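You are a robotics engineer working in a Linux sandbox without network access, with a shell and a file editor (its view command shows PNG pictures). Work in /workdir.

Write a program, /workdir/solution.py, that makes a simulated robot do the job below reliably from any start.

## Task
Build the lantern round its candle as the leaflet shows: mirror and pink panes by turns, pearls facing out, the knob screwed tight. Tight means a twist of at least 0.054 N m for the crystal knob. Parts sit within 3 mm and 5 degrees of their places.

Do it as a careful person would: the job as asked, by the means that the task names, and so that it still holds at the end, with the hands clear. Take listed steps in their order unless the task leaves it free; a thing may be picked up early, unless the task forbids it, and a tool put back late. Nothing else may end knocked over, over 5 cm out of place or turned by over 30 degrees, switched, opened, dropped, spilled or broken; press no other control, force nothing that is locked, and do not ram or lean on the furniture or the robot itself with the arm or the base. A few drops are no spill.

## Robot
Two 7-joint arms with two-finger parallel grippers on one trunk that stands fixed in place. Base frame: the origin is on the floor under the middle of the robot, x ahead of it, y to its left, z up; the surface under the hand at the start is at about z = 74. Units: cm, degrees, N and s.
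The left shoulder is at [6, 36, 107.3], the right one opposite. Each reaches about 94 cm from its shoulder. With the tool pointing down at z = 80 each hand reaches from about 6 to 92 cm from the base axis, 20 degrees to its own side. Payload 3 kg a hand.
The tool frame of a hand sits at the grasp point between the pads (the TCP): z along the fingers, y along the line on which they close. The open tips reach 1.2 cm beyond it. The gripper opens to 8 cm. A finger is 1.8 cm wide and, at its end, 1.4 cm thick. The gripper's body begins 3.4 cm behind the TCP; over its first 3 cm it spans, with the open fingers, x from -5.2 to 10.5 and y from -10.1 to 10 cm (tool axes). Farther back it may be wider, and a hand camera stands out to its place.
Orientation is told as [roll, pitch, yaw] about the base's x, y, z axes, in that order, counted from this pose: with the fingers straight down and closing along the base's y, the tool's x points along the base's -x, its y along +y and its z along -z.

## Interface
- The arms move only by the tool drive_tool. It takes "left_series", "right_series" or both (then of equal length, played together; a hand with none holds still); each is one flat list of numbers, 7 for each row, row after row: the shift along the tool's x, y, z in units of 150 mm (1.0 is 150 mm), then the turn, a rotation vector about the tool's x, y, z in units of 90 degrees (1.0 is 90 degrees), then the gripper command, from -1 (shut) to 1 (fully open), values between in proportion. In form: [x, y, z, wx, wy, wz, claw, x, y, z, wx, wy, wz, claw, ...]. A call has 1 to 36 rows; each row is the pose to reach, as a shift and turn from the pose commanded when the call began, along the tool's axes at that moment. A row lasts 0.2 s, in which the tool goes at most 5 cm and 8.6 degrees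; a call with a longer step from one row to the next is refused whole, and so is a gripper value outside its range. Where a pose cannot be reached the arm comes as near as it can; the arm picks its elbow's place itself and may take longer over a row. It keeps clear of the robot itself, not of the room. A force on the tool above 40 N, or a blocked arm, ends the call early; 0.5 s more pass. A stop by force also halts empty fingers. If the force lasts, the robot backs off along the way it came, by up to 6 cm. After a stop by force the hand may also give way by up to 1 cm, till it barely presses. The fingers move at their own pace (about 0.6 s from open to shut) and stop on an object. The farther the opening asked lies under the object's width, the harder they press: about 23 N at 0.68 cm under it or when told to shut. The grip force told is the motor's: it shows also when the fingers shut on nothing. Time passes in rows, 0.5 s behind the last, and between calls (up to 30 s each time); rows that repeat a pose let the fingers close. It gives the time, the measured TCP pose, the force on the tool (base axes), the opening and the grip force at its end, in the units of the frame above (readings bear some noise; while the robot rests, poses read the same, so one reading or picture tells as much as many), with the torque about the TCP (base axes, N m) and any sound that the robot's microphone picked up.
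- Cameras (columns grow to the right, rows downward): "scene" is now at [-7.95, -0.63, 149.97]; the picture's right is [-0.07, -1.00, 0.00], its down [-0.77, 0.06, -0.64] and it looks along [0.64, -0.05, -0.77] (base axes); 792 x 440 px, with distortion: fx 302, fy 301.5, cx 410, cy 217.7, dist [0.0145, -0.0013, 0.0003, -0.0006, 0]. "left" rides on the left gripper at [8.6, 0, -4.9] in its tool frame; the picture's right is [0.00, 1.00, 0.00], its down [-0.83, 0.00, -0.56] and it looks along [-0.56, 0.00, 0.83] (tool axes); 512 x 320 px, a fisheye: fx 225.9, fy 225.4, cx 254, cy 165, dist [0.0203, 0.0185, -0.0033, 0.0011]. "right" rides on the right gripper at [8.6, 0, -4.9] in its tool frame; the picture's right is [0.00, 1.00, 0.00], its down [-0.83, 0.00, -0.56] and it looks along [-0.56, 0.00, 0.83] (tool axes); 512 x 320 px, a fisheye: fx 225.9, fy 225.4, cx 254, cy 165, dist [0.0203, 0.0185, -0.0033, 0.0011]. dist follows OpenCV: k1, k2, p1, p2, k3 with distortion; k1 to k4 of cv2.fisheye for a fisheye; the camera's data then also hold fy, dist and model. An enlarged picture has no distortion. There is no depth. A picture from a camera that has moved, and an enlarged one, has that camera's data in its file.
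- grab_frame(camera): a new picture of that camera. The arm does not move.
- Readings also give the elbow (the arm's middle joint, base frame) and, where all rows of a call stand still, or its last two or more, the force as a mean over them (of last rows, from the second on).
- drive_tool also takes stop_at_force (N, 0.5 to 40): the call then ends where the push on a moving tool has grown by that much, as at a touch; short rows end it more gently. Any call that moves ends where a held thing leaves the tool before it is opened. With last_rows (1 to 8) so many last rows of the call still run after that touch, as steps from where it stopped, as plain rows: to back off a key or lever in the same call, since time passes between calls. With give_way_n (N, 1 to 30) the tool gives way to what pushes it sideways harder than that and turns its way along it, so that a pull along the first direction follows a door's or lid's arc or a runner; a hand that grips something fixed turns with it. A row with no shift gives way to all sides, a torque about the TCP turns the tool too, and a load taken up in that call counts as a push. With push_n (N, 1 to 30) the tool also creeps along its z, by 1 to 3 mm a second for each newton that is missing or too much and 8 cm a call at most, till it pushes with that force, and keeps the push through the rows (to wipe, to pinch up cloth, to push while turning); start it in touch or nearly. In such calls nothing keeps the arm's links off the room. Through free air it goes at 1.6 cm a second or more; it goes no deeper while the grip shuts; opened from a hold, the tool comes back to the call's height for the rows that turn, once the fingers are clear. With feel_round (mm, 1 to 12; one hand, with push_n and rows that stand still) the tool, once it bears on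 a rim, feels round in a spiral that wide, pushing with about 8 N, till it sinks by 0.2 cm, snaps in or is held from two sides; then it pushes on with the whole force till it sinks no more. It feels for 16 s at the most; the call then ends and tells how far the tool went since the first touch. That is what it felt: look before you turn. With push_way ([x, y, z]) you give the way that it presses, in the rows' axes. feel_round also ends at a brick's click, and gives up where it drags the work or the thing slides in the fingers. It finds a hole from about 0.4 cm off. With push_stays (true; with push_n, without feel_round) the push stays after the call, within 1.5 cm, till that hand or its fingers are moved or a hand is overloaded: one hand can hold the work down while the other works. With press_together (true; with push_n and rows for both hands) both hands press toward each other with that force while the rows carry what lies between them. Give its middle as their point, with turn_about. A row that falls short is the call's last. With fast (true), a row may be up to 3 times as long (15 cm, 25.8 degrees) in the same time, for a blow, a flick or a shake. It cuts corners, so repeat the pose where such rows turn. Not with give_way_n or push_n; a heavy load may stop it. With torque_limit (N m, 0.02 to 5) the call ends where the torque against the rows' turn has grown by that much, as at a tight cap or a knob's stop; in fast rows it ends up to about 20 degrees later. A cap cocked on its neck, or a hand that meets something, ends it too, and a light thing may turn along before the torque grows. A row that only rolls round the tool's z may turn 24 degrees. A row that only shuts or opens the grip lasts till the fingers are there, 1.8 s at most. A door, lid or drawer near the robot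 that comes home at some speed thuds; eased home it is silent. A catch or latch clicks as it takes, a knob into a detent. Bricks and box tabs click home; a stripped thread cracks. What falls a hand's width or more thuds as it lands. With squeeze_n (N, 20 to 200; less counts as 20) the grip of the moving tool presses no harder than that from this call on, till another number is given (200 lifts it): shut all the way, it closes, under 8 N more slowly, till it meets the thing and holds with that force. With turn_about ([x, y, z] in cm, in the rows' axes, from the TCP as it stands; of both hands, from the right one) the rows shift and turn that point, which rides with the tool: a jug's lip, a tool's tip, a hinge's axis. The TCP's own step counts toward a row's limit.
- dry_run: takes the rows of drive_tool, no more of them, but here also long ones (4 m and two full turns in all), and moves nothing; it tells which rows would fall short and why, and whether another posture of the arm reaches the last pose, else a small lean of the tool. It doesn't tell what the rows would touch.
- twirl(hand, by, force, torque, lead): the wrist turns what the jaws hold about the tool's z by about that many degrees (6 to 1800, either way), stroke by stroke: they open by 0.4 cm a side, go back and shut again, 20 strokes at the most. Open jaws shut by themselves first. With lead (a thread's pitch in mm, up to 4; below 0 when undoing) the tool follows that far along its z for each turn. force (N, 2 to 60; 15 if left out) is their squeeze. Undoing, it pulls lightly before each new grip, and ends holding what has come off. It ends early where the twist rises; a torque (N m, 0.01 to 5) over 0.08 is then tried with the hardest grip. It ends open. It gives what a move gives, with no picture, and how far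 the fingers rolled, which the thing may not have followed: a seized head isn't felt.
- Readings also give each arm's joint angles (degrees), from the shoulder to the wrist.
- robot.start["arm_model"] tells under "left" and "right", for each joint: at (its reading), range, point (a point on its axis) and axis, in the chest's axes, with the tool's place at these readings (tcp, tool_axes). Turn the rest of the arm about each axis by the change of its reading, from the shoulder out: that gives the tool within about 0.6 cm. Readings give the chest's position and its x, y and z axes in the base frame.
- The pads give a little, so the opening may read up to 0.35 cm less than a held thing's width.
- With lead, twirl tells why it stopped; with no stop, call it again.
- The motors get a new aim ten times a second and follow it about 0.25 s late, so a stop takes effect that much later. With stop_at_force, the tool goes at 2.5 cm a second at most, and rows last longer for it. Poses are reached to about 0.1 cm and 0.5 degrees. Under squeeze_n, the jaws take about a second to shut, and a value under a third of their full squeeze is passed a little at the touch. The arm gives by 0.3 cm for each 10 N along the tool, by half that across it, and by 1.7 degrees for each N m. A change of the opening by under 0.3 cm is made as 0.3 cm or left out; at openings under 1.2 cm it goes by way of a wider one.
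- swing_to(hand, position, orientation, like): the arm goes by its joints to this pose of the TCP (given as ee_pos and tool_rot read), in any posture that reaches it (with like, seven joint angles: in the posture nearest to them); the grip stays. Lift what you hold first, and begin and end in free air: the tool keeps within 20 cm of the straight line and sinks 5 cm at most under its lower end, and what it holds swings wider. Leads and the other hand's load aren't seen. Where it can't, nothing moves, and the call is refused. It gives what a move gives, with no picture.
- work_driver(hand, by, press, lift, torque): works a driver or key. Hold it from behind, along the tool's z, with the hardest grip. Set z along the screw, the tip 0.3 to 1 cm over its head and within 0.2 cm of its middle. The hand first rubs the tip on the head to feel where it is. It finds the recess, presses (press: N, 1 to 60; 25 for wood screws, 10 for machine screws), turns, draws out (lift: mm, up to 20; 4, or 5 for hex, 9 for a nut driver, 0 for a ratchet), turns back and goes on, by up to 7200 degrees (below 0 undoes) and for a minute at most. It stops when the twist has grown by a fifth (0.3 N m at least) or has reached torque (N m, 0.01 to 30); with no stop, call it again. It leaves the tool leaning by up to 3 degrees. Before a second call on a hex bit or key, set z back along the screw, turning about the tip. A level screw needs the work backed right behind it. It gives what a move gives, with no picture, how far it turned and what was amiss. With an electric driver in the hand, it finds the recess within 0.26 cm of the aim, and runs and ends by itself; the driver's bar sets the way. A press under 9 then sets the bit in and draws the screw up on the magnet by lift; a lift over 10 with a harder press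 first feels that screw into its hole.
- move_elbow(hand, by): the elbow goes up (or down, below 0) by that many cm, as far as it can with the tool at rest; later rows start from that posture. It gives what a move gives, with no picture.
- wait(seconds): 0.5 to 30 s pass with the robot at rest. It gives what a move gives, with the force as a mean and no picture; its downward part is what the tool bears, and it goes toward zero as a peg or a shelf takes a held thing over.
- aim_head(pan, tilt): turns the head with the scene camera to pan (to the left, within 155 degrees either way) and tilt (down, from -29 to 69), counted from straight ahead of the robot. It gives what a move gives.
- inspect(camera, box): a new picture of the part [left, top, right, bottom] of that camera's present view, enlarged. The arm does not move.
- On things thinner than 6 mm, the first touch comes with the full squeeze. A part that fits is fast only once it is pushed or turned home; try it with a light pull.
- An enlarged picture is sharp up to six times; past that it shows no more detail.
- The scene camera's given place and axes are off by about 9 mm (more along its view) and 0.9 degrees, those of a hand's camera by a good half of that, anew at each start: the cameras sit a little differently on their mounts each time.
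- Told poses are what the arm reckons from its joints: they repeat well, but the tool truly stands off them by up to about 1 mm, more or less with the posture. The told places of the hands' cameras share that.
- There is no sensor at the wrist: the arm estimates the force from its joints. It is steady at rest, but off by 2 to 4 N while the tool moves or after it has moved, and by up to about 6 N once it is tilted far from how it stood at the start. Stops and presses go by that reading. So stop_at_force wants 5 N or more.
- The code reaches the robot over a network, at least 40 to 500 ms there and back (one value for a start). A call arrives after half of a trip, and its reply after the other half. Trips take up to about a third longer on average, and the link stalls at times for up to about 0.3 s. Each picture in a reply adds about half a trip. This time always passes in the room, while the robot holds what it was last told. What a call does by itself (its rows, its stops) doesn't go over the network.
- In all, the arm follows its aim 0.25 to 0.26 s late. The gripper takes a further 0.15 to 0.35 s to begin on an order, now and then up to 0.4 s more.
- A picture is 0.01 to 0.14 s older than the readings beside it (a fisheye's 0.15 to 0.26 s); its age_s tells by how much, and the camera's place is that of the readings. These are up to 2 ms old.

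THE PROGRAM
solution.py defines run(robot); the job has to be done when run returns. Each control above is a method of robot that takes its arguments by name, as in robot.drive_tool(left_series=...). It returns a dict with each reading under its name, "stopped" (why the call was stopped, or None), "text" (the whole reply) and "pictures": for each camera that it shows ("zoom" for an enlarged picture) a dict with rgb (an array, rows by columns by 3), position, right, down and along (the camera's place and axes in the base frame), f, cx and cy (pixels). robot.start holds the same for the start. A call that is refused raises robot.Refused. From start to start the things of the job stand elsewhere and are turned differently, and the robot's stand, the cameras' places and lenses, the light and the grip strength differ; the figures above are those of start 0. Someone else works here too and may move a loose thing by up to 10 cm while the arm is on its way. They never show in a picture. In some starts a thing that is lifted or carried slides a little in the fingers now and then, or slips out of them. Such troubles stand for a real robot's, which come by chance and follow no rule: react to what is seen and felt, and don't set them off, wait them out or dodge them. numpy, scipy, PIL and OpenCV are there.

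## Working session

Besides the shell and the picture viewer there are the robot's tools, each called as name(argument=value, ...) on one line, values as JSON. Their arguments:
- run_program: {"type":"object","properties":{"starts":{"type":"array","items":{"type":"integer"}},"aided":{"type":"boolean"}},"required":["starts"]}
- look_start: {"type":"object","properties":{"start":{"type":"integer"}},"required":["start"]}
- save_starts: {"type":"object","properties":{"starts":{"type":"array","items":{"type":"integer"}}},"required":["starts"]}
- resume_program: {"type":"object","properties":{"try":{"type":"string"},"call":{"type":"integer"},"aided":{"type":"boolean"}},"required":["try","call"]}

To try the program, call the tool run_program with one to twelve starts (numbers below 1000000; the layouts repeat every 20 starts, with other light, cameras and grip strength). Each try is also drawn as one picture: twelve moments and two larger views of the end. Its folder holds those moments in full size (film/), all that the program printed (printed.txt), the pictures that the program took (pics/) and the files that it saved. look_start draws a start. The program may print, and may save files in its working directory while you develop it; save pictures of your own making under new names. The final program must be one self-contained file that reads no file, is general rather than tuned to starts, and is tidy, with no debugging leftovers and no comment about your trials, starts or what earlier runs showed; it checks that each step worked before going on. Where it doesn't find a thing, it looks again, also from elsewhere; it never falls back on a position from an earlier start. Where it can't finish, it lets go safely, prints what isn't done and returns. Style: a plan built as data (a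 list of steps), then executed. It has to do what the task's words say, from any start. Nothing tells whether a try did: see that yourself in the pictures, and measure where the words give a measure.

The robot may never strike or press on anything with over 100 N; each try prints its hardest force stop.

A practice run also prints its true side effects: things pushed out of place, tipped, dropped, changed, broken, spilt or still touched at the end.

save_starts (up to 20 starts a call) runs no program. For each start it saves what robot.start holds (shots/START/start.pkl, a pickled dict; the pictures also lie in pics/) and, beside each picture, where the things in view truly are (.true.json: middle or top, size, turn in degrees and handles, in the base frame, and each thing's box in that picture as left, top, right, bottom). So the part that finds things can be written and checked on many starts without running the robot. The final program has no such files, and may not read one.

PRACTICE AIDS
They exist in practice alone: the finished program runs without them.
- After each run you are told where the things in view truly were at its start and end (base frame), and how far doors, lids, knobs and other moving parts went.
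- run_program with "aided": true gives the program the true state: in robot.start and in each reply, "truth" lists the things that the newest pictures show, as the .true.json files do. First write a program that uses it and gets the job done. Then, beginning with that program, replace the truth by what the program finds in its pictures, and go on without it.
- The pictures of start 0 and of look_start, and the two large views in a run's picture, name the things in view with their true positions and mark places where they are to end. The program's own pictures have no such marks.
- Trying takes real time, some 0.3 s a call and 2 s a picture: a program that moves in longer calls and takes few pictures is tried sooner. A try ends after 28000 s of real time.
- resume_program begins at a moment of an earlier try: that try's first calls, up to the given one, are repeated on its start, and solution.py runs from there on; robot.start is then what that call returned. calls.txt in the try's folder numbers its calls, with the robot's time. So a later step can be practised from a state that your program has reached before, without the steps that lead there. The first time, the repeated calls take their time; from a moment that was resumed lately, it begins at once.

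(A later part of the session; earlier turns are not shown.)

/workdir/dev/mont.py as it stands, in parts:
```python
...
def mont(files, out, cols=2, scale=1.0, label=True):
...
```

View /workdir/m.png

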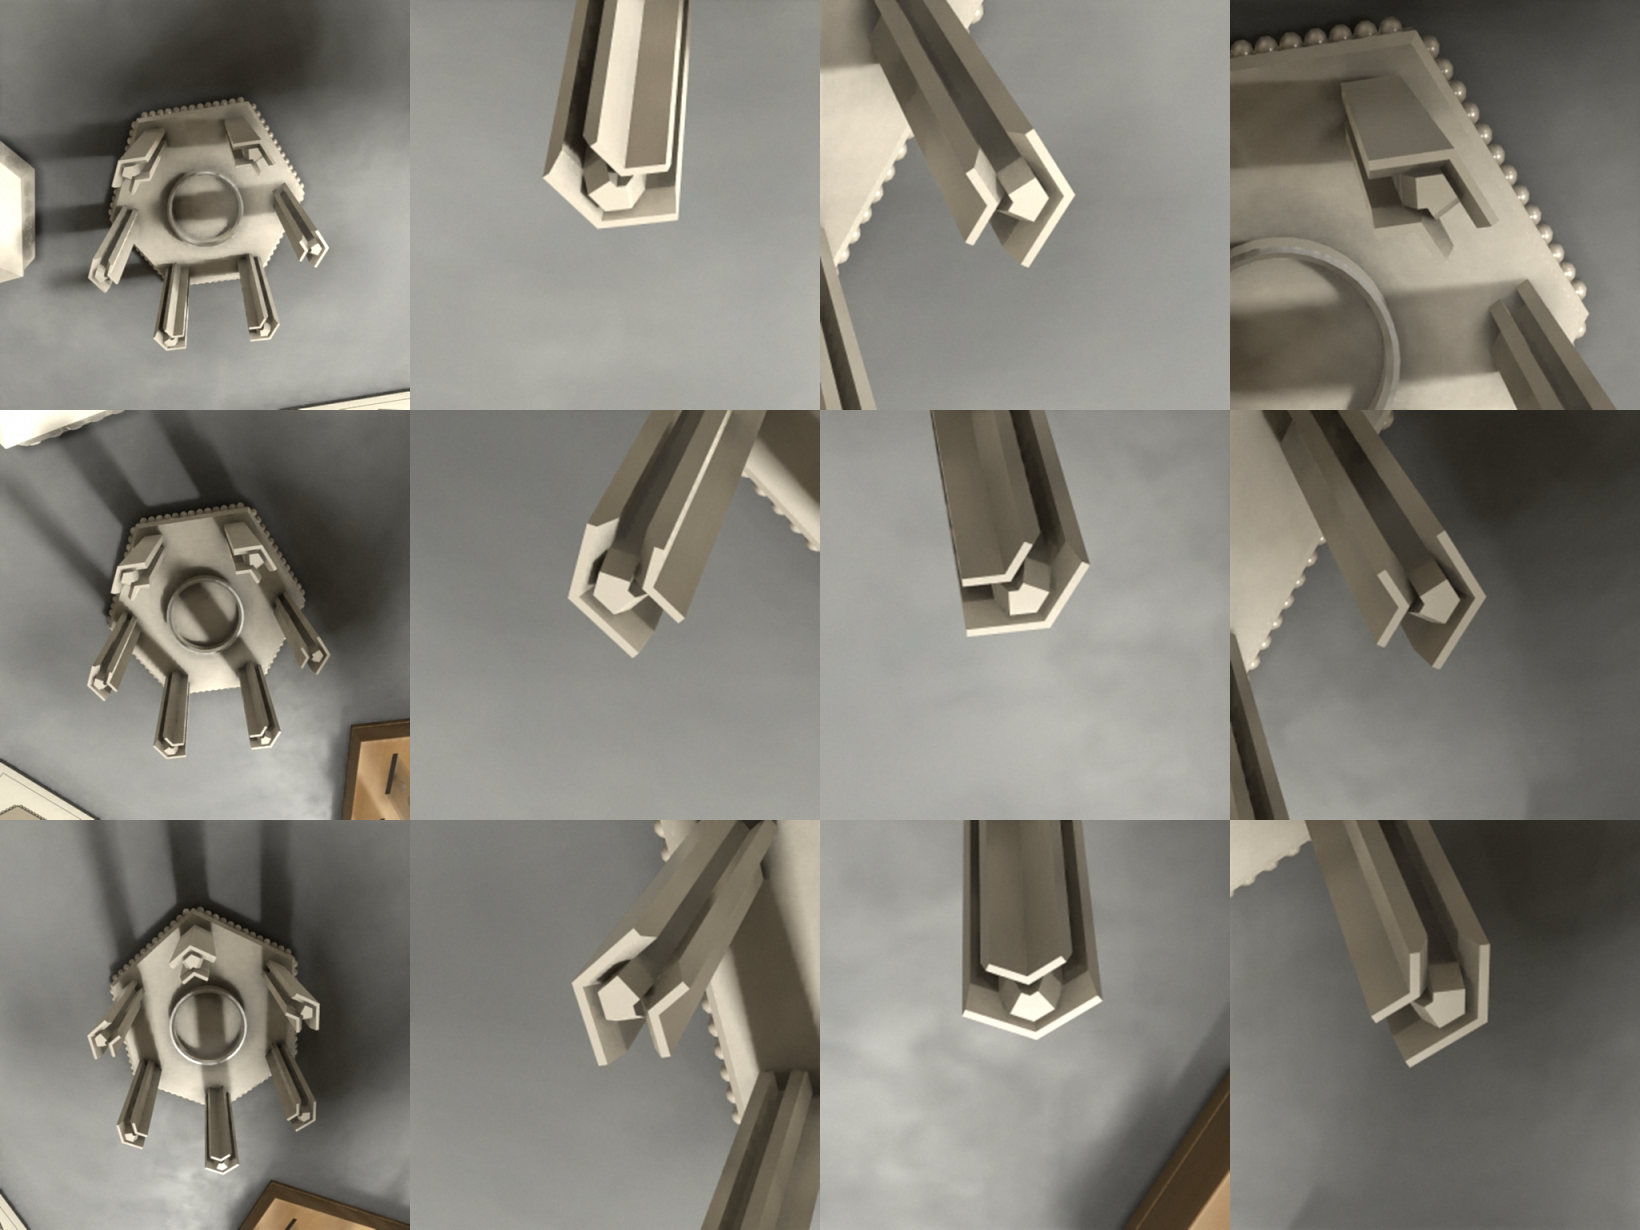

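View /workdir/m2.png

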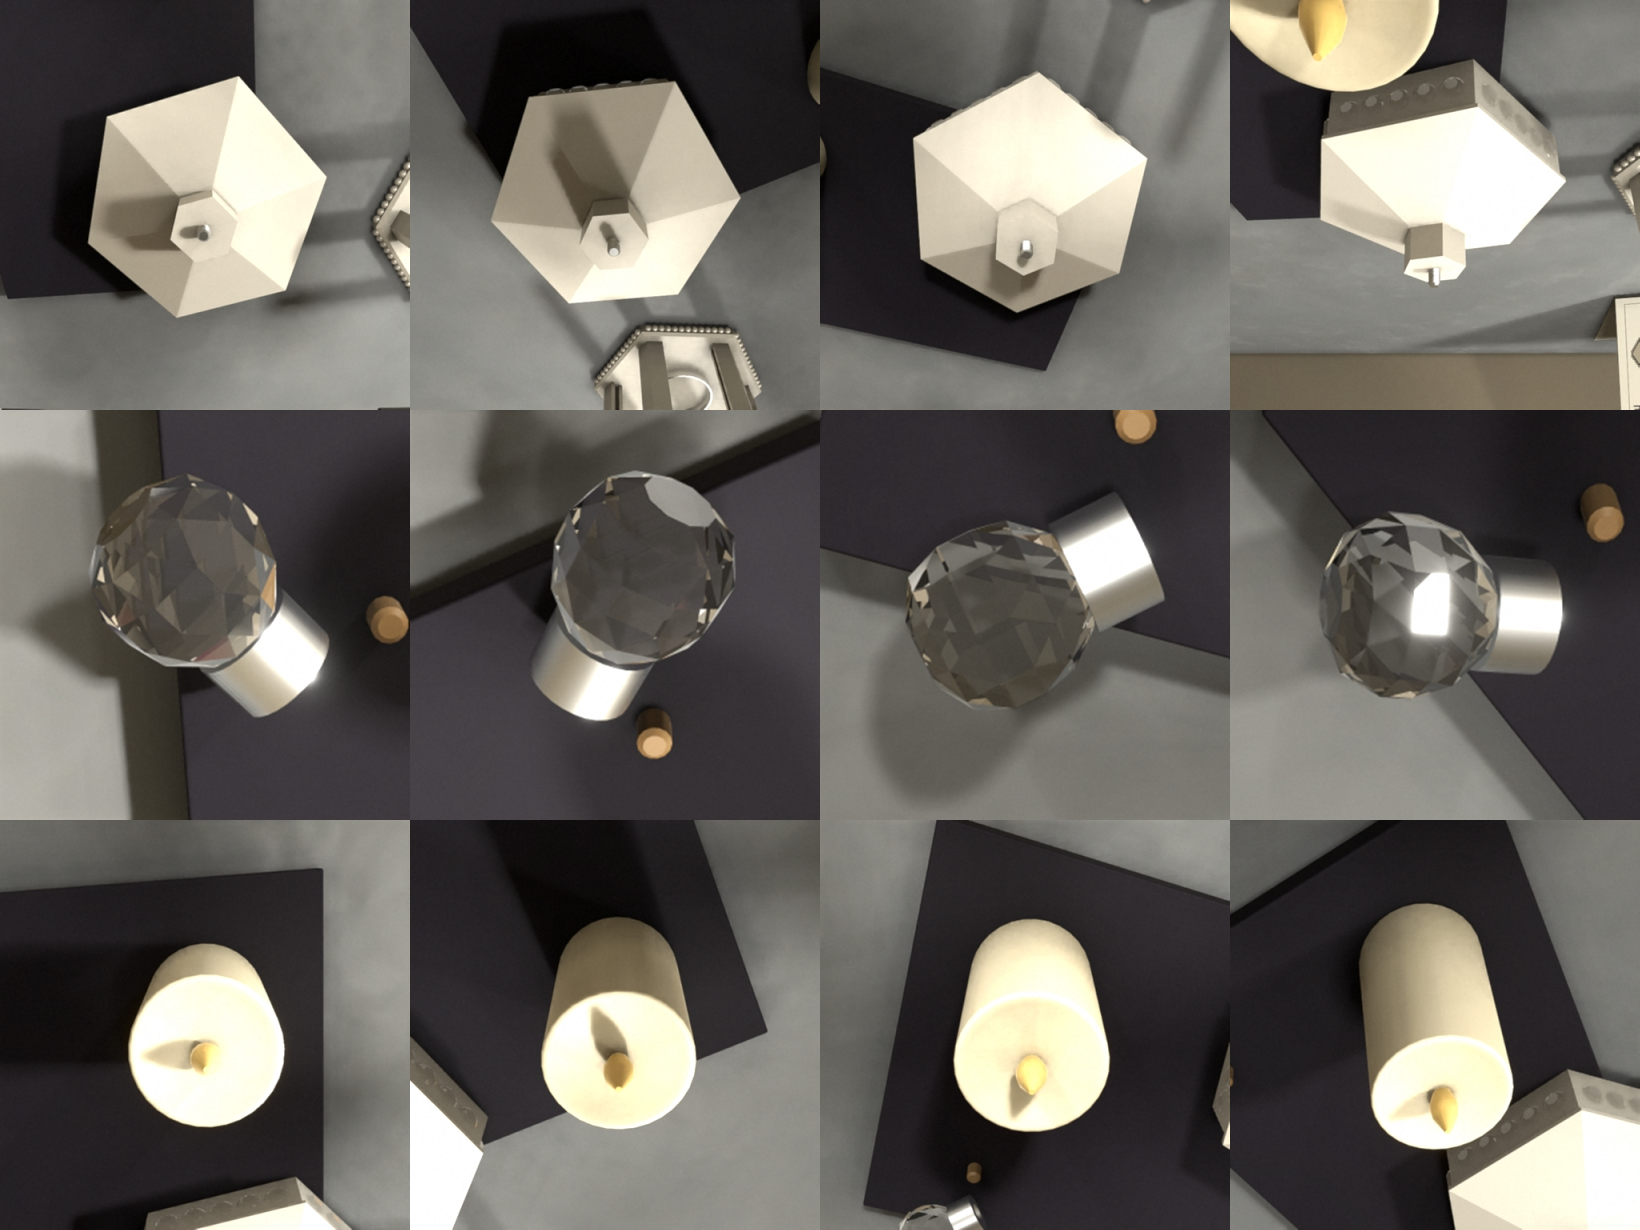

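View /workdir/m3.png

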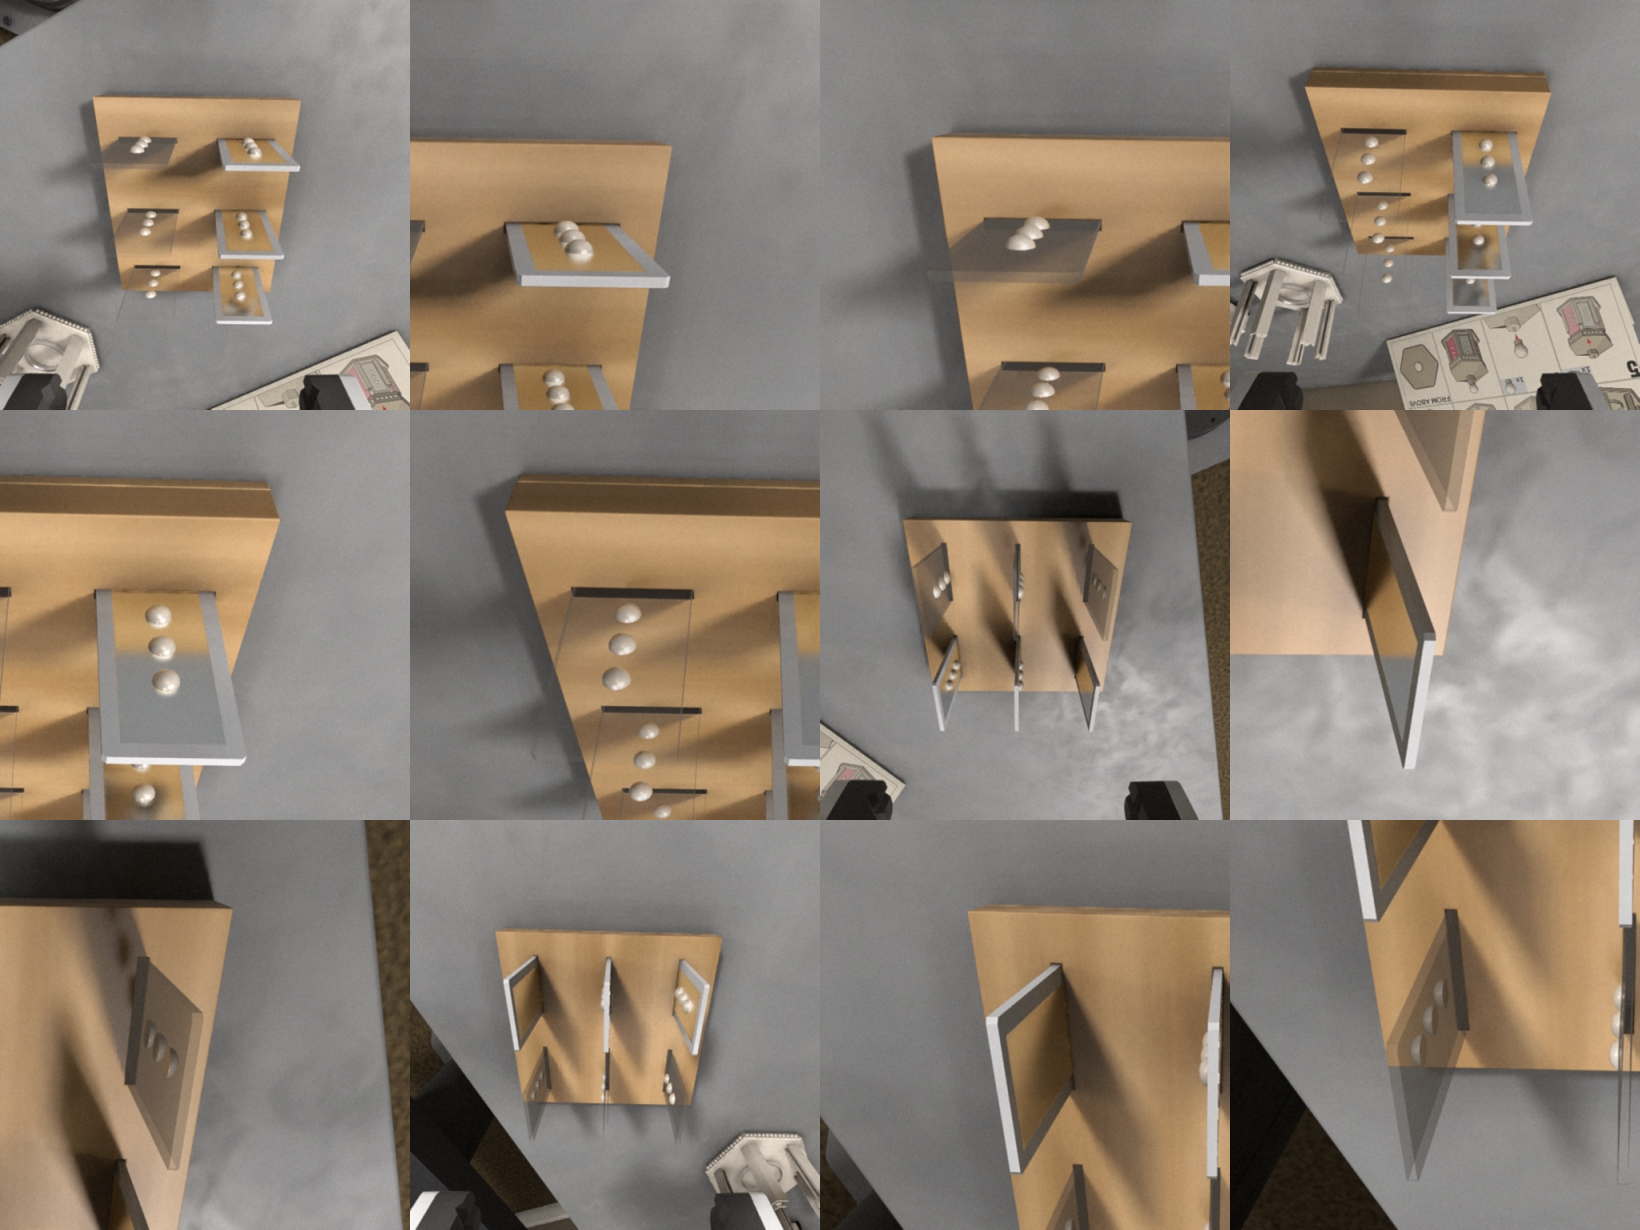

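```bash
cd /workdir && python3 - <<'EOF'
import json,numpy as np
for s in range(20):
    T={}
    for c in ['scene','left','right']:
        for o in json.load(open(f'shots/{s}/pics/000_{c}.true.json'))['things']: T[(o['name'],tuple(o['centre']))]=o
    T=list(T.values())
    st=[o for o in T if o['name']=='pane stand'][0]; a=np.radians(st['yaw']); R=np.array([[np.cos(a),-np.sin(a)],[np.sin(a),np.cos(a)]])
    ps=[(o['name'][0],tuple(np.round(R.T@(np.array(o['centre'][:2])-st['centre'][:2]),1).tolist()),o['yaw']-st['yaw']) for o in T if o['name'].endswith('pane')]
    g=lambda n:[o for o in T if o['name']==n][0]
    d=lambda a,b:round(float(np.hypot(*(np.array(g(a)['centre'][:2])-g(b)['centre'][:2]))),1)
    print(s,''.join(p[0] for p in ps),set(p[2] for p in ps),ps[0][1],ps[-1][1],'roof',g('lantern roof')['centre'],g('lantern roof')['tilt'],'d rf',d('lantern roof','lantern frame'),'rc',d('lantern roof','pillar candle'),'kc',d('crystal knob','pillar candle'),'kr',d('crystal knob','lantern roof'),'sf',d('pane stand','lantern frame'), g('pillar candle')['foot_top_z'],g('pillar candle')['tilt'])
EOF
cat > dev/rect.py <<'EOF'
import numpy as np, cv2
def camR(z): return np.array([z['right'],z['down'],z['along']])
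def proj(z,P):
    d=(np.atleast_2d(P)-z['position'])@camR(z).T
    return np.c_[z['cx']+z['f']*d[:,0]/d[:,2], z['cy']+z['f']*d[:,1]/d[:,2]]
def rect(z,O,ex,ey,half,n=600,grid=0.5):
    t=np.linspace(-half,half,n); X,Y=np.meshgrid(t,-t)
    P=np.array(O)+X.reshape(-1,1)*np.array(ex)+Y.reshape(-1,1)*np.array(ey)
    u=proj(z,P).reshape(n,n,2).astype(np.float32)
    im=cv2.remap(z['rgb'],u[...,0],u[...,1],cv2.INTER_CUBIC)[...,::-1].copy()
    ov=im.copy()
    for g in np.arange(-np.floor(half/grid),np.floor(half/grid)+1)*grid:
        k=int(round((g+half)/(2*half)*(n-1))); c=(0,0,255) if abs(g)<1e-6 else (255,255,0)
        cv2.line(ov,(k,0),(k,n),c,1); cv2.line(ov,(0,k),(n,k),c,1)
    return cv2.addWeighted(im,0.7,ov,0.3,0)
EOF
python3 - <<'EOF'
import sys,pickle;sys.path.insert(0,'/workdir/dev')
from rect import *; from mont import mont
o=pickle.load(open('/workdir/runs/004_start0/e2.pkl','rb'))
ims=[]
for i,k in [(2,2),(7,3),(10,2)]:
    a=np.radians(-22+60*k); ex=np.array([np.cos(a),np.sin(a),0]); ey=np.array([-np.sin(a),np.cos(a),0])
    ims.append(rect(o[i],np.array([57.9,-9,84])+5.2*ex,ex,ey,2,500))
a=np.radians(-22); ex=np.array([np.cos(a),np.sin(a),0]); ey=np.array([-np.sin(a),np.cos(a),0])
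ims.append(rect(o[0],[57.9,-9,84],ex,ey,8,500,1)); ims.append(rect(o[8],[57.9,-9,84],ex,ey,8,500,1));ims.append(rect(o[8],[57.9,-9,74.8],ex,ey,8,500,1))
mont(ims,'/workdir/m.png',3)
EOF
```

```text
0 mpmpmp {0.0} (-4.0, 5.8) (3.9, -6.2) roof [57.1, -26.7, 78.8] 0 d rf 17.7 rc 13.9 kc 11.9 kr 19.6 sf 28.2 [75.0, 83.7] 0
1 mpmpmp {0.0} (-4.0, 5.9) (4.1, -6.2) roof [61.2, -20.6, 78.8] 0 d rf 18.1 rc 11.2 kc 9.5 kr 17.1 sf 21.8 [75.0, 83.7] 0
2 mpmpmp {0.0} (-3.9, 5.8) (4.0, -6.2) roof [56.9, -35.9, 78.8] 0 d rf 27.5 rc 14.3 kc 6.2 kr 13.3 sf 21.7 [75.0, 83.7] 0
3 mpmpmp {0.0} (-4.1, 5.9) (4.0, -6.2) roof [65.3, -18.7, 78.8] 0 d rf 22.3 rc 12.5 kc 9.6 kr 19.1 sf 24.7 [75.0, 83.7] 0
4 mpmpmp {0.0} (-4.0, 5.8) (4.0, -6.2) roof [58.3, -17.4, 78.5] 7 d rf 20.8 rc 15.4 kc 10.3 kr 23.3 sf 20.2 [75.0, 83.7] 0
5 mpmpmp {0.0} (-4.0, 5.8) (4.0, -6.2) roof [68.0, -23.9, 78.7] 8 d rf 23.1 rc 15.6 kc 10.9 kr 19.2 sf 25.0 [75.0, 83.7] 0
6 mpmpmp {0.0} (-4.0, 5.8) (4.0, -6.2) roof [67.1, -13.3, 78.8] 0 d rf 21.0 rc 14.4 kc 6.4 kr 15.7 sf 28.7 [75.0, 83.7] 0
7 mpmpmp {0.0} (-3.9, 5.8) (4.0, -6.2) roof [53.1, -17.0, 78.7] 8 d rf 18.4 rc 16.7 kc 7.1 kr 14.2 sf 27.1 [75.0, 83.7] 0
8 mpmpmp {0.0} (-4.1, 5.9) (4.0, -6.1) roof [65.1, -38.3, 78.8] 0 d rf 31.1 rc 17.2 kc 11.2 kr 12.9 sf 20.2 [75.0, 83.7] 0
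9 mpmpmp {0.0} (-3.9, 5.8) (4.0, -6.2) roof [65.8, -27.4, 78.8] 0 d rf 30.2 rc 14.4 kc 6.8 kr 14.2 sf 22.3 [75.0, 83.7] 0
10 mpmpmp {0.0} (-4.0, 5.8) (4.0, -6.2) roof [58.3, -27.9, 78.8] 0 d rf 26.6 rc 13.2 kc 11.9 kr 12.9 sf 22.7 [75.0, 83.7] 0
11 mpmpmp {0.0} (-4.1, 5.7) (4.0, -6.2) roof [57.6, -45.7, 78.6] 7 d rf 30.8 rc 22.8 kc 11.4 kr 16.0 sf 20.9 [75.0, 83.7] 0
12 mpmpmp {0.0} (-4.0, 5.8) (4.0, -6.3) roof [57.1, -45.6, 78.8] 9 d rf 29.7 rc 20.1 kc 10.3 kr 11.0 sf 26.2 [75.0, 83.7] 0
13 mpmpmp {0.0} (-4.0, 5.9) (4.1, -6.2) roof [67.1, -27.0, 78.8] 0 d rf 31.5 rc 12.4 kc 7.3 kr 11.0 sf 22.7 [75.0, 83.7] 0
14 mpmpmp {0.0} (-3.9, 5.9) (4.0, -6.3) roof [70.3, -35.3, 78.8] 0 d rf 26.5 rc 14.7 kc 9.0 kr 12.7 sf 28.5 [75.0, 83.7] 0
15 mpmpmp {0.0} (-4.0, 5.8) (4.1, -6.2) roof [55.7, -30.0, 78.8] 0 d rf 27.5 rc 14.5 kc 10.9 kr 11.6 sf 25.9 [75.0, 83.7] 0
16 mpmpmp {0.0} (-3.9, 5.9) (4.0, -6.2) roof [68.4, -31.4, 78.8] 0 d rf 29.0 rc 14.0 kc 9.0 kr 12.3 sf 25.4 [75.0, 83.7] 0
17 mpmpmp {0.0} (-4.0, 5.8) (4.0, -6.2) roof [62.6, -19.0, 78.6] 7 d rf 17.3 rc 16.5 kc 8.2 kr 17.9 sf 23.2 [75.0, 83.7] 0
18 mpmpmp {0.0} (-4.0, 5.8) (4.1, -6.2) roof [66.7, -27.9, 78.8] 0 d rf 26.0 rc 17.2 kc 9.7 kr 13.4 sf 25.4 [75.0, 83.7] 0
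19 mpmpmp {0.0} (-4.0, 5.9) (4.0, -6.3) roof [68.3, -17.0, 78.7] 8 d rf 25.1 rc 15.3 kc 7.3 kr 19.0 sf 21.2 [75.0, 83.7] 0
```

View /workdir/m.png

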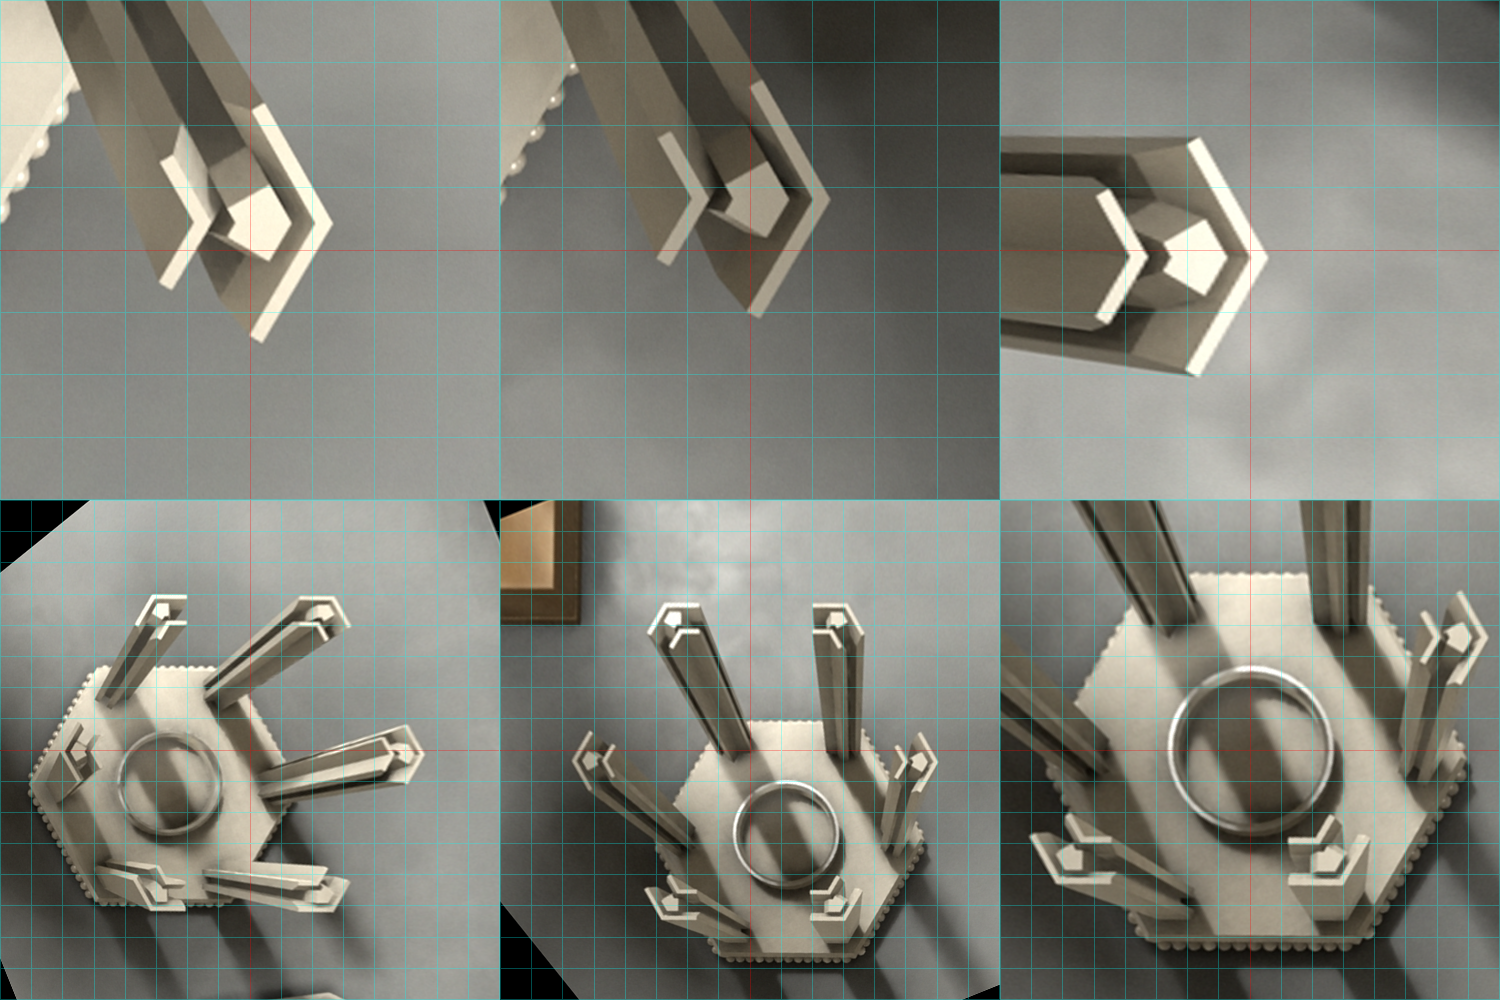

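```bash
cd /workdir && cat > dev/vis0.py <<'EOF'
import numpy as np, cv2
from scipy.spatial.transform import Rotation as Rot
T30=np.tan(np.pi/6)
def rz(d):
    c,s=np.cos(np.radians(d)),np.sin(np.radians(d)); return np.array([[c,-s,0],[s,c,0],[0,0,1.]])
class View:
    def __init__(s,z):
        s.p=np.array(z['position'],float); s.R=Rot.from_matrix(np.array([z['right'],z['down'],z['along']]).T).as_matrix()
        s.f=z['f']; s.c=np.array([z['cx'],z['cy']]); s.rgb=z['rgb']
        s.img=cv2.GaussianBlur(np.sqrt(z['rgb'].astype(np.float32)+8)*16,(0,0),0.8)
    def cam(s,m):
        return s.p+s.R@m[:3], s.R@Rot.from_rotvec(m[3:6],degrees=True).as_matrix()
    def proj(s,P,m):
        p,R=s.cam(m); d=(P-p)@R
        return s.c+s.f*d[...,:2]/d[...,2:]
def prism(poly,z0,z1):
    poly=np.array(poly,float); c=poly.mean(0); e=np.roll(poly,-1,0)-poly
    n=np.c_[e[:,1],-e[:,0]]; n/=np.linalg.norm(n,axis=1)[:,None]
    n*=np.sign(((poly-c)*n).sum(1))[:,None]
    return np.r_[np.c_[n,0*n[:,0],(n*poly).sum(1)],[[0,0,1,z1],[0,0,-1,-z0]]]
def hidden(P,eye,solids,eps=0.03):
    h=np.zeros(len(P),bool); D=eye-P
    for S in solids:
        num=S[:,3]-eps-P@S[:,:3].T; den=D@S[:,:3].T
        t=num/np.where(np.abs(den)<1e-9,1e-9,den)
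        lo=np.where(den<0,t,0).max(1).clip(0); hi=np.where(den>=0,t,1).min(1).clip(max=1)
        h|=lo<hi
    return h
def sample(segs,counts):
    P=[];T=[];G=[]
    for i,((A,B),n) in enumerate(zip(segs,counts)):
        A=np.array(A,float);B=np.array(B,float);t=(np.arange(n)+.5)/n*.9+.05
        P.append(A+t[:,None]*(B-A)); T.append(np.tile((B-A)/np.linalg.norm(B-A),(n,1))); G+= [i]*n
    return np.vstack(P),np.vstack(T),np.array(G)
def find_edges(v,u,n,r,pol):
    t=np.arange(-r-1,r+1.01,0.5); tang=np.c_[-n[:,1],n[:,0]]
    prof=0
    for o in (-1.5,0,1.5):
        q=(u[:,None]+o*tang[:,None]+t[None,:,None]*n[:,None]).astype(np.float32)
        prof=prof+cv2.remap(v.img,q[...,0],q[...,1],cv2.INTER_LINEAR,borderMode=cv2.BORDER_REPLICATE)/3
    d=prof[:,2:]-prof[:,:-2]; t=t[1:-1]
    g=np.sqrt((d**2).mean(2)); g=np.where(pol[:,None]*d.mean(2)<0,0,g)
    pk=(g[:,1:-1]>=g[:,:-2])&(g[:,1:-1]>g[:,2:])
    sc=pk*np.sqrt(g[:,1:-1])*np.exp(-.5*(t[1:-1]/(.7*r))**2)
    k=sc.argmax(1)+1; i=np.arange(len(u)); a,b,c=g[i,k-1],g[i,k],g[i,k+1]
    off=t[k]+.25*(a-c)/np.minimum(a-2*b+c,-1e-6)
    return off,np.where(sc.max(1)>0,b,0)
def fit(views,build,x0,prior,radii=(8,6,4,3,2,2),verbose=False):
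    """build(x,k)->(P,T,pol,mount,visfun)"""
    x=np.array(x0,float); prior=np.array(prior,float); free=np.where(prior>0)[0]
    for r in radii:
        obs=[]
        for k,v in enumerate(views):
            P,T,pol,m,vis=build(x,k); u=v.proj(P,m); t=v.proj(P+.01*T,m)-u; L=np.linalg.norm(t,axis=1); t/=L[:,None]+1e-12
            n=np.c_[-t[:,1],t[:,0]]; H,W=v.img.shape[:2]
            ok=(u[:,0]>4)&(u[:,1]>4)&(u[:,0]<W-5)&(u[:,1]<H-5)&vis(v.cam(m)[0])
            idx=np.where(ok)[0]; rr=int(round(r*max(1,v.f/900)))
            off,g=find_edges(v,u[idx],n[idx],rr,pol[idx]); gd=g>1.5
            obs.append((idx[gd],n[idx][gd],(u[idx]+off[:,None]*n[idx])[gd],np.minimum(g[gd]/6,1),rr,len(idx)))
        def res(x):
            out=[]
            for k,(v,(idx,n,q,w,rr,_)) in enumerate(zip(views,obs)):
                P,T,pol,m,vis=build(x,k); out.append(((v.proj(P[idx],m)-q)*n).sum(1))
            return np.concatenate(out)
        w0=np.concatenate([o[3] for o in obs]); sc=np.concatenate([np.full(len(o[3]),o[4]/4) for o in obs])
        e=res(x); J=np.array([(res(x+1e-3*np.eye(len(x))[j])-e)/1e-3 for j in free]).T
        dx=np.zeros(len(free))
        for it in range(8):
            ee=e+J@dx; w=w0/(1+(ee/sc)**2)/np.maximum(sc,.5)**2
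            A=J.T@(J*w[:,None])+np.diag(1/prior[free]**2)
            dx=np.linalg.solve(A,-J.T@(w*e)-(x-x0)[free]/prior[free]**2)
        x[free]+=dx
        if verbose: print(r,len(e),np.median(np.abs(ee)).round(3))
    sd=np.zeros(len(x)); sd[free]=np.sqrt(np.diag(np.linalg.inv(A)))
    cuts=np.cumsum([len(o[0]) for o in obs])[:-1]
    return x,sd,[(np.median(np.abs(q)).round(2) if len(q) else 0,round((np.abs(q)<1).sum()/max(o[5],1),2)) for q,o in zip(np.split(ee,cuts),obs)]
def draw(v,P,m,ok=None,s=2,col=(0,0,255),im=None):
    if im is None: im=cv2.resize(v.rgb[...,::-1],None,fx=s,fy=s,interpolation=cv2.INTER_CUBIC)
    u=v.proj(P if ok is None else P[ok],m)
    for a in u:
        if np.abs(a).max()<5000: cv2.circle(im,(int(((a[0]+.5)*s-.5)*16),int(((a[1]+.5)*s-.5)*16)),16,col,-1,cv2.LINE_AA,4)
    return im
EOF
cat > dev/m_frame.py <<'EOF'
import sys,pickle;sys.path.insert(0,'/workdir/dev')
from vis0 import *; from mont import mont
np.set_printoptions(precision=3,suppress=True,linewidth=150)
o=pickle.load(open('/workdir/runs/004_start0/e2.pkl','rb'))
names='a1 a2 a3 a4 h top ab zb g2 g3 ro zr zc'.split()
g0=[4.0,4.12,4.83,4.95,1.75,10,5.9,.8,4.3,4.65,2.55,1.3,9.5]
import functools
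@functools.lru_cache(100)
def model(g):
    a1,a2,a3,a4,h,top,ab,zb,g2,g3,ro,zr,zc=g
    segs=[];cn=[];pol=[];sol=[]
    for s in range(6):
        R=rz(30+60*s)
        def add(A,B,n,p=0): segs.append((R@A,R@B)); cn.append(n); pol.append(p)
        for e in (1,-1):
            for a,p in ((a1,1),(a2,-1),(a3,1),(a4,-1)): add([a,e*h,top],[a,e*a*T30,top],3 if a<4.5 else 5,p*e)
            for a in (a1,a4): add([a,e*h,zb+.3],[a,e*h,top-.2],10)
            for a in (g2,g3): add([a,e*h,zb+.3],[a,e*h,zc-.3],8)
            add([a1,e*h,top],[a2,e*h,top],1,-e);add([a3,e*h,top],[a4,e*h,top],1,-e)
            sol.append(prism([(R@[a,e*t,0])[:2] for a,t in ((a1,h),(a4,h),(a4,a4*T30),(a1,a1*T30))],zb,top))
        add([a4,a4*T30,zb+.3],[a4,a4*T30,top-.2],10)
        add([ab,-ab*T30,zb],[ab,ab*T30,zb],10)
    P,T,G=sample(segs,cn); pol=np.array(pol)[G]
    t=np.linspace(0,2*np.pi,40,endpoint=False)
    P=np.r_[P,np.c_[ro*np.cos(t),ro*np.sin(t),zr+0*t]]; T=np.r_[T,np.c_[-np.sin(t),np.cos(t),0*t]]; pol=np.r_[pol,0*t]
    return P,T,pol,sol
def run(ids,x0,prior,radii,per=0):
    V=[View(o[i]) for i in ids]
    def build(x,k):
        P,T,pol,sol=model(tuple(x[10:23])); R=rz(x[9]); t=x[6:9].copy()
        if per: t+=x[23+3*(ids[k]//4):26+3*(ids[k]//4)]
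        return P@R.T+t,T@R.T,pol,x[:6],lambda eye:~hidden(P,R.T@(eye-t),sol)
    x,sd,q=fit(V,build,x0,prior,radii,True)
    return V,build,x,sd,q
x0=np.r_[np.zeros(6),57.9,-9,74,-22,g0]
V,b,x,sd,q=run([0,4,8,12,16,20],x0,np.r_[[.5]*3,[.5]*3,.1,.1,.1,1,np.zeros(13)],(14,14,12,10,8,6,4,3,2))
print(x[:10],q)
V,b,x,sd,q=run(list(range(24)),x,np.r_[[.5]*3,[.5]*3,.1,.1,.1,1,np.full(13,.1)],(4,4,3,3,2,2))
print(x[:10],sd[:10],q);print(dict(zip(names,x[10:].round(3).tolist())))
V,b,x,sd,q=run(list(range(24)),np.r_[x,np.zeros(18)],np.r_[[.5]*3,[.5]*3,.1,.1,.1,1,np.full(13,.1),[.02]*18],(3,3,2,2),1)
print(x[:10],sd[:10],q);print(dict(zip(names,x[10:23].round(3).tolist())));print(x[23:].reshape(-1,3))
ims=[]
for k in (0,2,10,20):
    P,T,pol,m,vis=b(x,k); ims.append(draw(V[k],P,m,vis(V[k].cam(m)[0]),1.5))
mont(ims,'/workdir/m.png',2)
EOF
time python3 dev/m_frame.py
```

```text
14 3723 2.773
14 3795 2.19
12 3838 1.349
10 3837 1.185
8 3816 1.06
6 3791 0.911
4 3731 0.752
3 3638 0.659
2 3364 0.558
[ -0.057   0.113   0.756  -0.471  -0.032   0.43   58.059  -9.038  73.957 -22.829] [(np.float64(0.59), np.float64(0.67)), (np.float64(0.38), np.float64(0.82)), (np.float64(1.32), np.float64(0.24)), (np.float64(0.56), np.float64(0.64)), (np.float64(0.55), np.float64(0.69)), (np.float64(0.52), np.float64(0.72))]
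4 5234 0.831
4 5277 0.825
3 5190 0.776
3 5185 0.772
2 4846 0.669
2 4843 0.661
[ -0.074   0.288  -0.172  -0.371   0.019   0.368  58.031  -9.074  73.929 -22.785] [0.006 0.019 0.095 0.012 0.02  0.027 0.001 0.001 0.052 0.032] [(np.float64(0.45), np.float64(0.81)), (np.float64(0.2), np.float64(0.88)), (np.float64(1.23), np.float64(0.26)), (np.float64(1.0), np.float64(0.39)), (np.float64(0.31), np.float64(0.86)), (np.float64(0.79), np.float64(0.34)), (np.float64(2.02), np.float64(0.15)), (np.float64(2.54), np.float64(0.2)), (np.float64(1.18), np.float64(0.3)), (np.float64(0.43), np.float64(0.81)), (np.float64(0.23), np.float64(0.93)), (np.float64(0.2), np.float64(0.95)), (np.float64(0.98), np.float64(0.45)), (np.float64(0.64), np.float64(0.49)), (np.float64(0.4), np.float64(0.73)), (np.float64(0.42), np.float64(0.62)), (np.float64(0.9), np.float64(0.49)), (np.float64(1.71), np.float64(0.17)), (np.float64(0.55), np.float64(0.69)), (np.float64(1.04), np.float64(0.45)), (np.float64(0.64), np.float64(0.64)), (np.float64(3.1), np.float64(0.0)), (np.float64(1.11), np.float64(0.4)), (np.float64(0.55), np.float64(0.79))]
{'a1': 4.192, 'a2': 4.318, 'a3': 5.046, 'a4': 5.177, 'h': 1.85, 'top': 10.108, 'ab': 6.09, 'zb': 0.925, 'g2': 4.501, 'g3': 4.87, 'ro': 2.672, 'zr': 1.039, 'zc': 9.5}
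3 5162 0.669
3 5200 0.683
2 4907 0.567
2 4889 0.565
[ -0.05    0.254  -0.221  -0.444  -0.088   0.517  58.03   -9.086  73.897 -22.992] [0.013 0.032 0.125 0.012 0.019 0.027 0.011 0.013 0.059 0.032] [(np.float64(0.32), np.float64(0.83)), (np.float64(0.47), np.float64(0.79)), (np.float64(0.37), np.float64(0.78)), (np.float64(0.6), np.float64(0.59)), (np.float64(0.27), np.float64(0.88)), (np.float64(1.55), np.float64(0.29)), (np.float64(1.99), np.float64(0.12)), (np.float64(3.08), np.float64(0.21)), (np.float64(1.14), np.float64(0.32)), (np.float64(0.39), np.float64(0.82)), (np.float64(0.29), np.float64(0.91)), (np.float64(0.42), np.float64(0.93)), (np.float64(0.77), np.float64(0.56)), (np.float64(0.58), np.float64(0.81)), (np.float64(0.34), np.float64(0.8)), (np.float64(0.46), np.float64(0.66)), (np.float64(0.87), np.float64(0.49)), (np.float64(1.08), np.float64(0.4)), (np.float64(0.6), np.float64(0.81)), (np.float64(0.95), np.float64(0.47)), (np.float64(0.45), np.float64(0.75)), (np.float64(1.51), np.float64(0.08)), (np.float64(1.03), np.float64(0.42)), (np.float64(0.44), np.float64(0.73))]
{'a1': 4.208, 'a2': 4.336, 'a3': 5.069, 'a4': 5.198, 'h': 1.857, 'top': 10.105, 'ab': 6.104, 'zb': 0.947, 'g2': 4.52, 'g3': 4.888, 'ro': 2.693, 'zr': 0.988, 'zc': 9.5}
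[[ 0.026  0.011 -0.028]
 [-0.004 -0.008  0.026]
 [-0.003  0.014 -0.003]
 [-0.008  0.017 -0.038]
 [-0.02   0.008 -0.013]
 [ 0.009 -0.041  0.055]]
real	0m2.398s
user	0m3.262s
sys	0m0.303s
```

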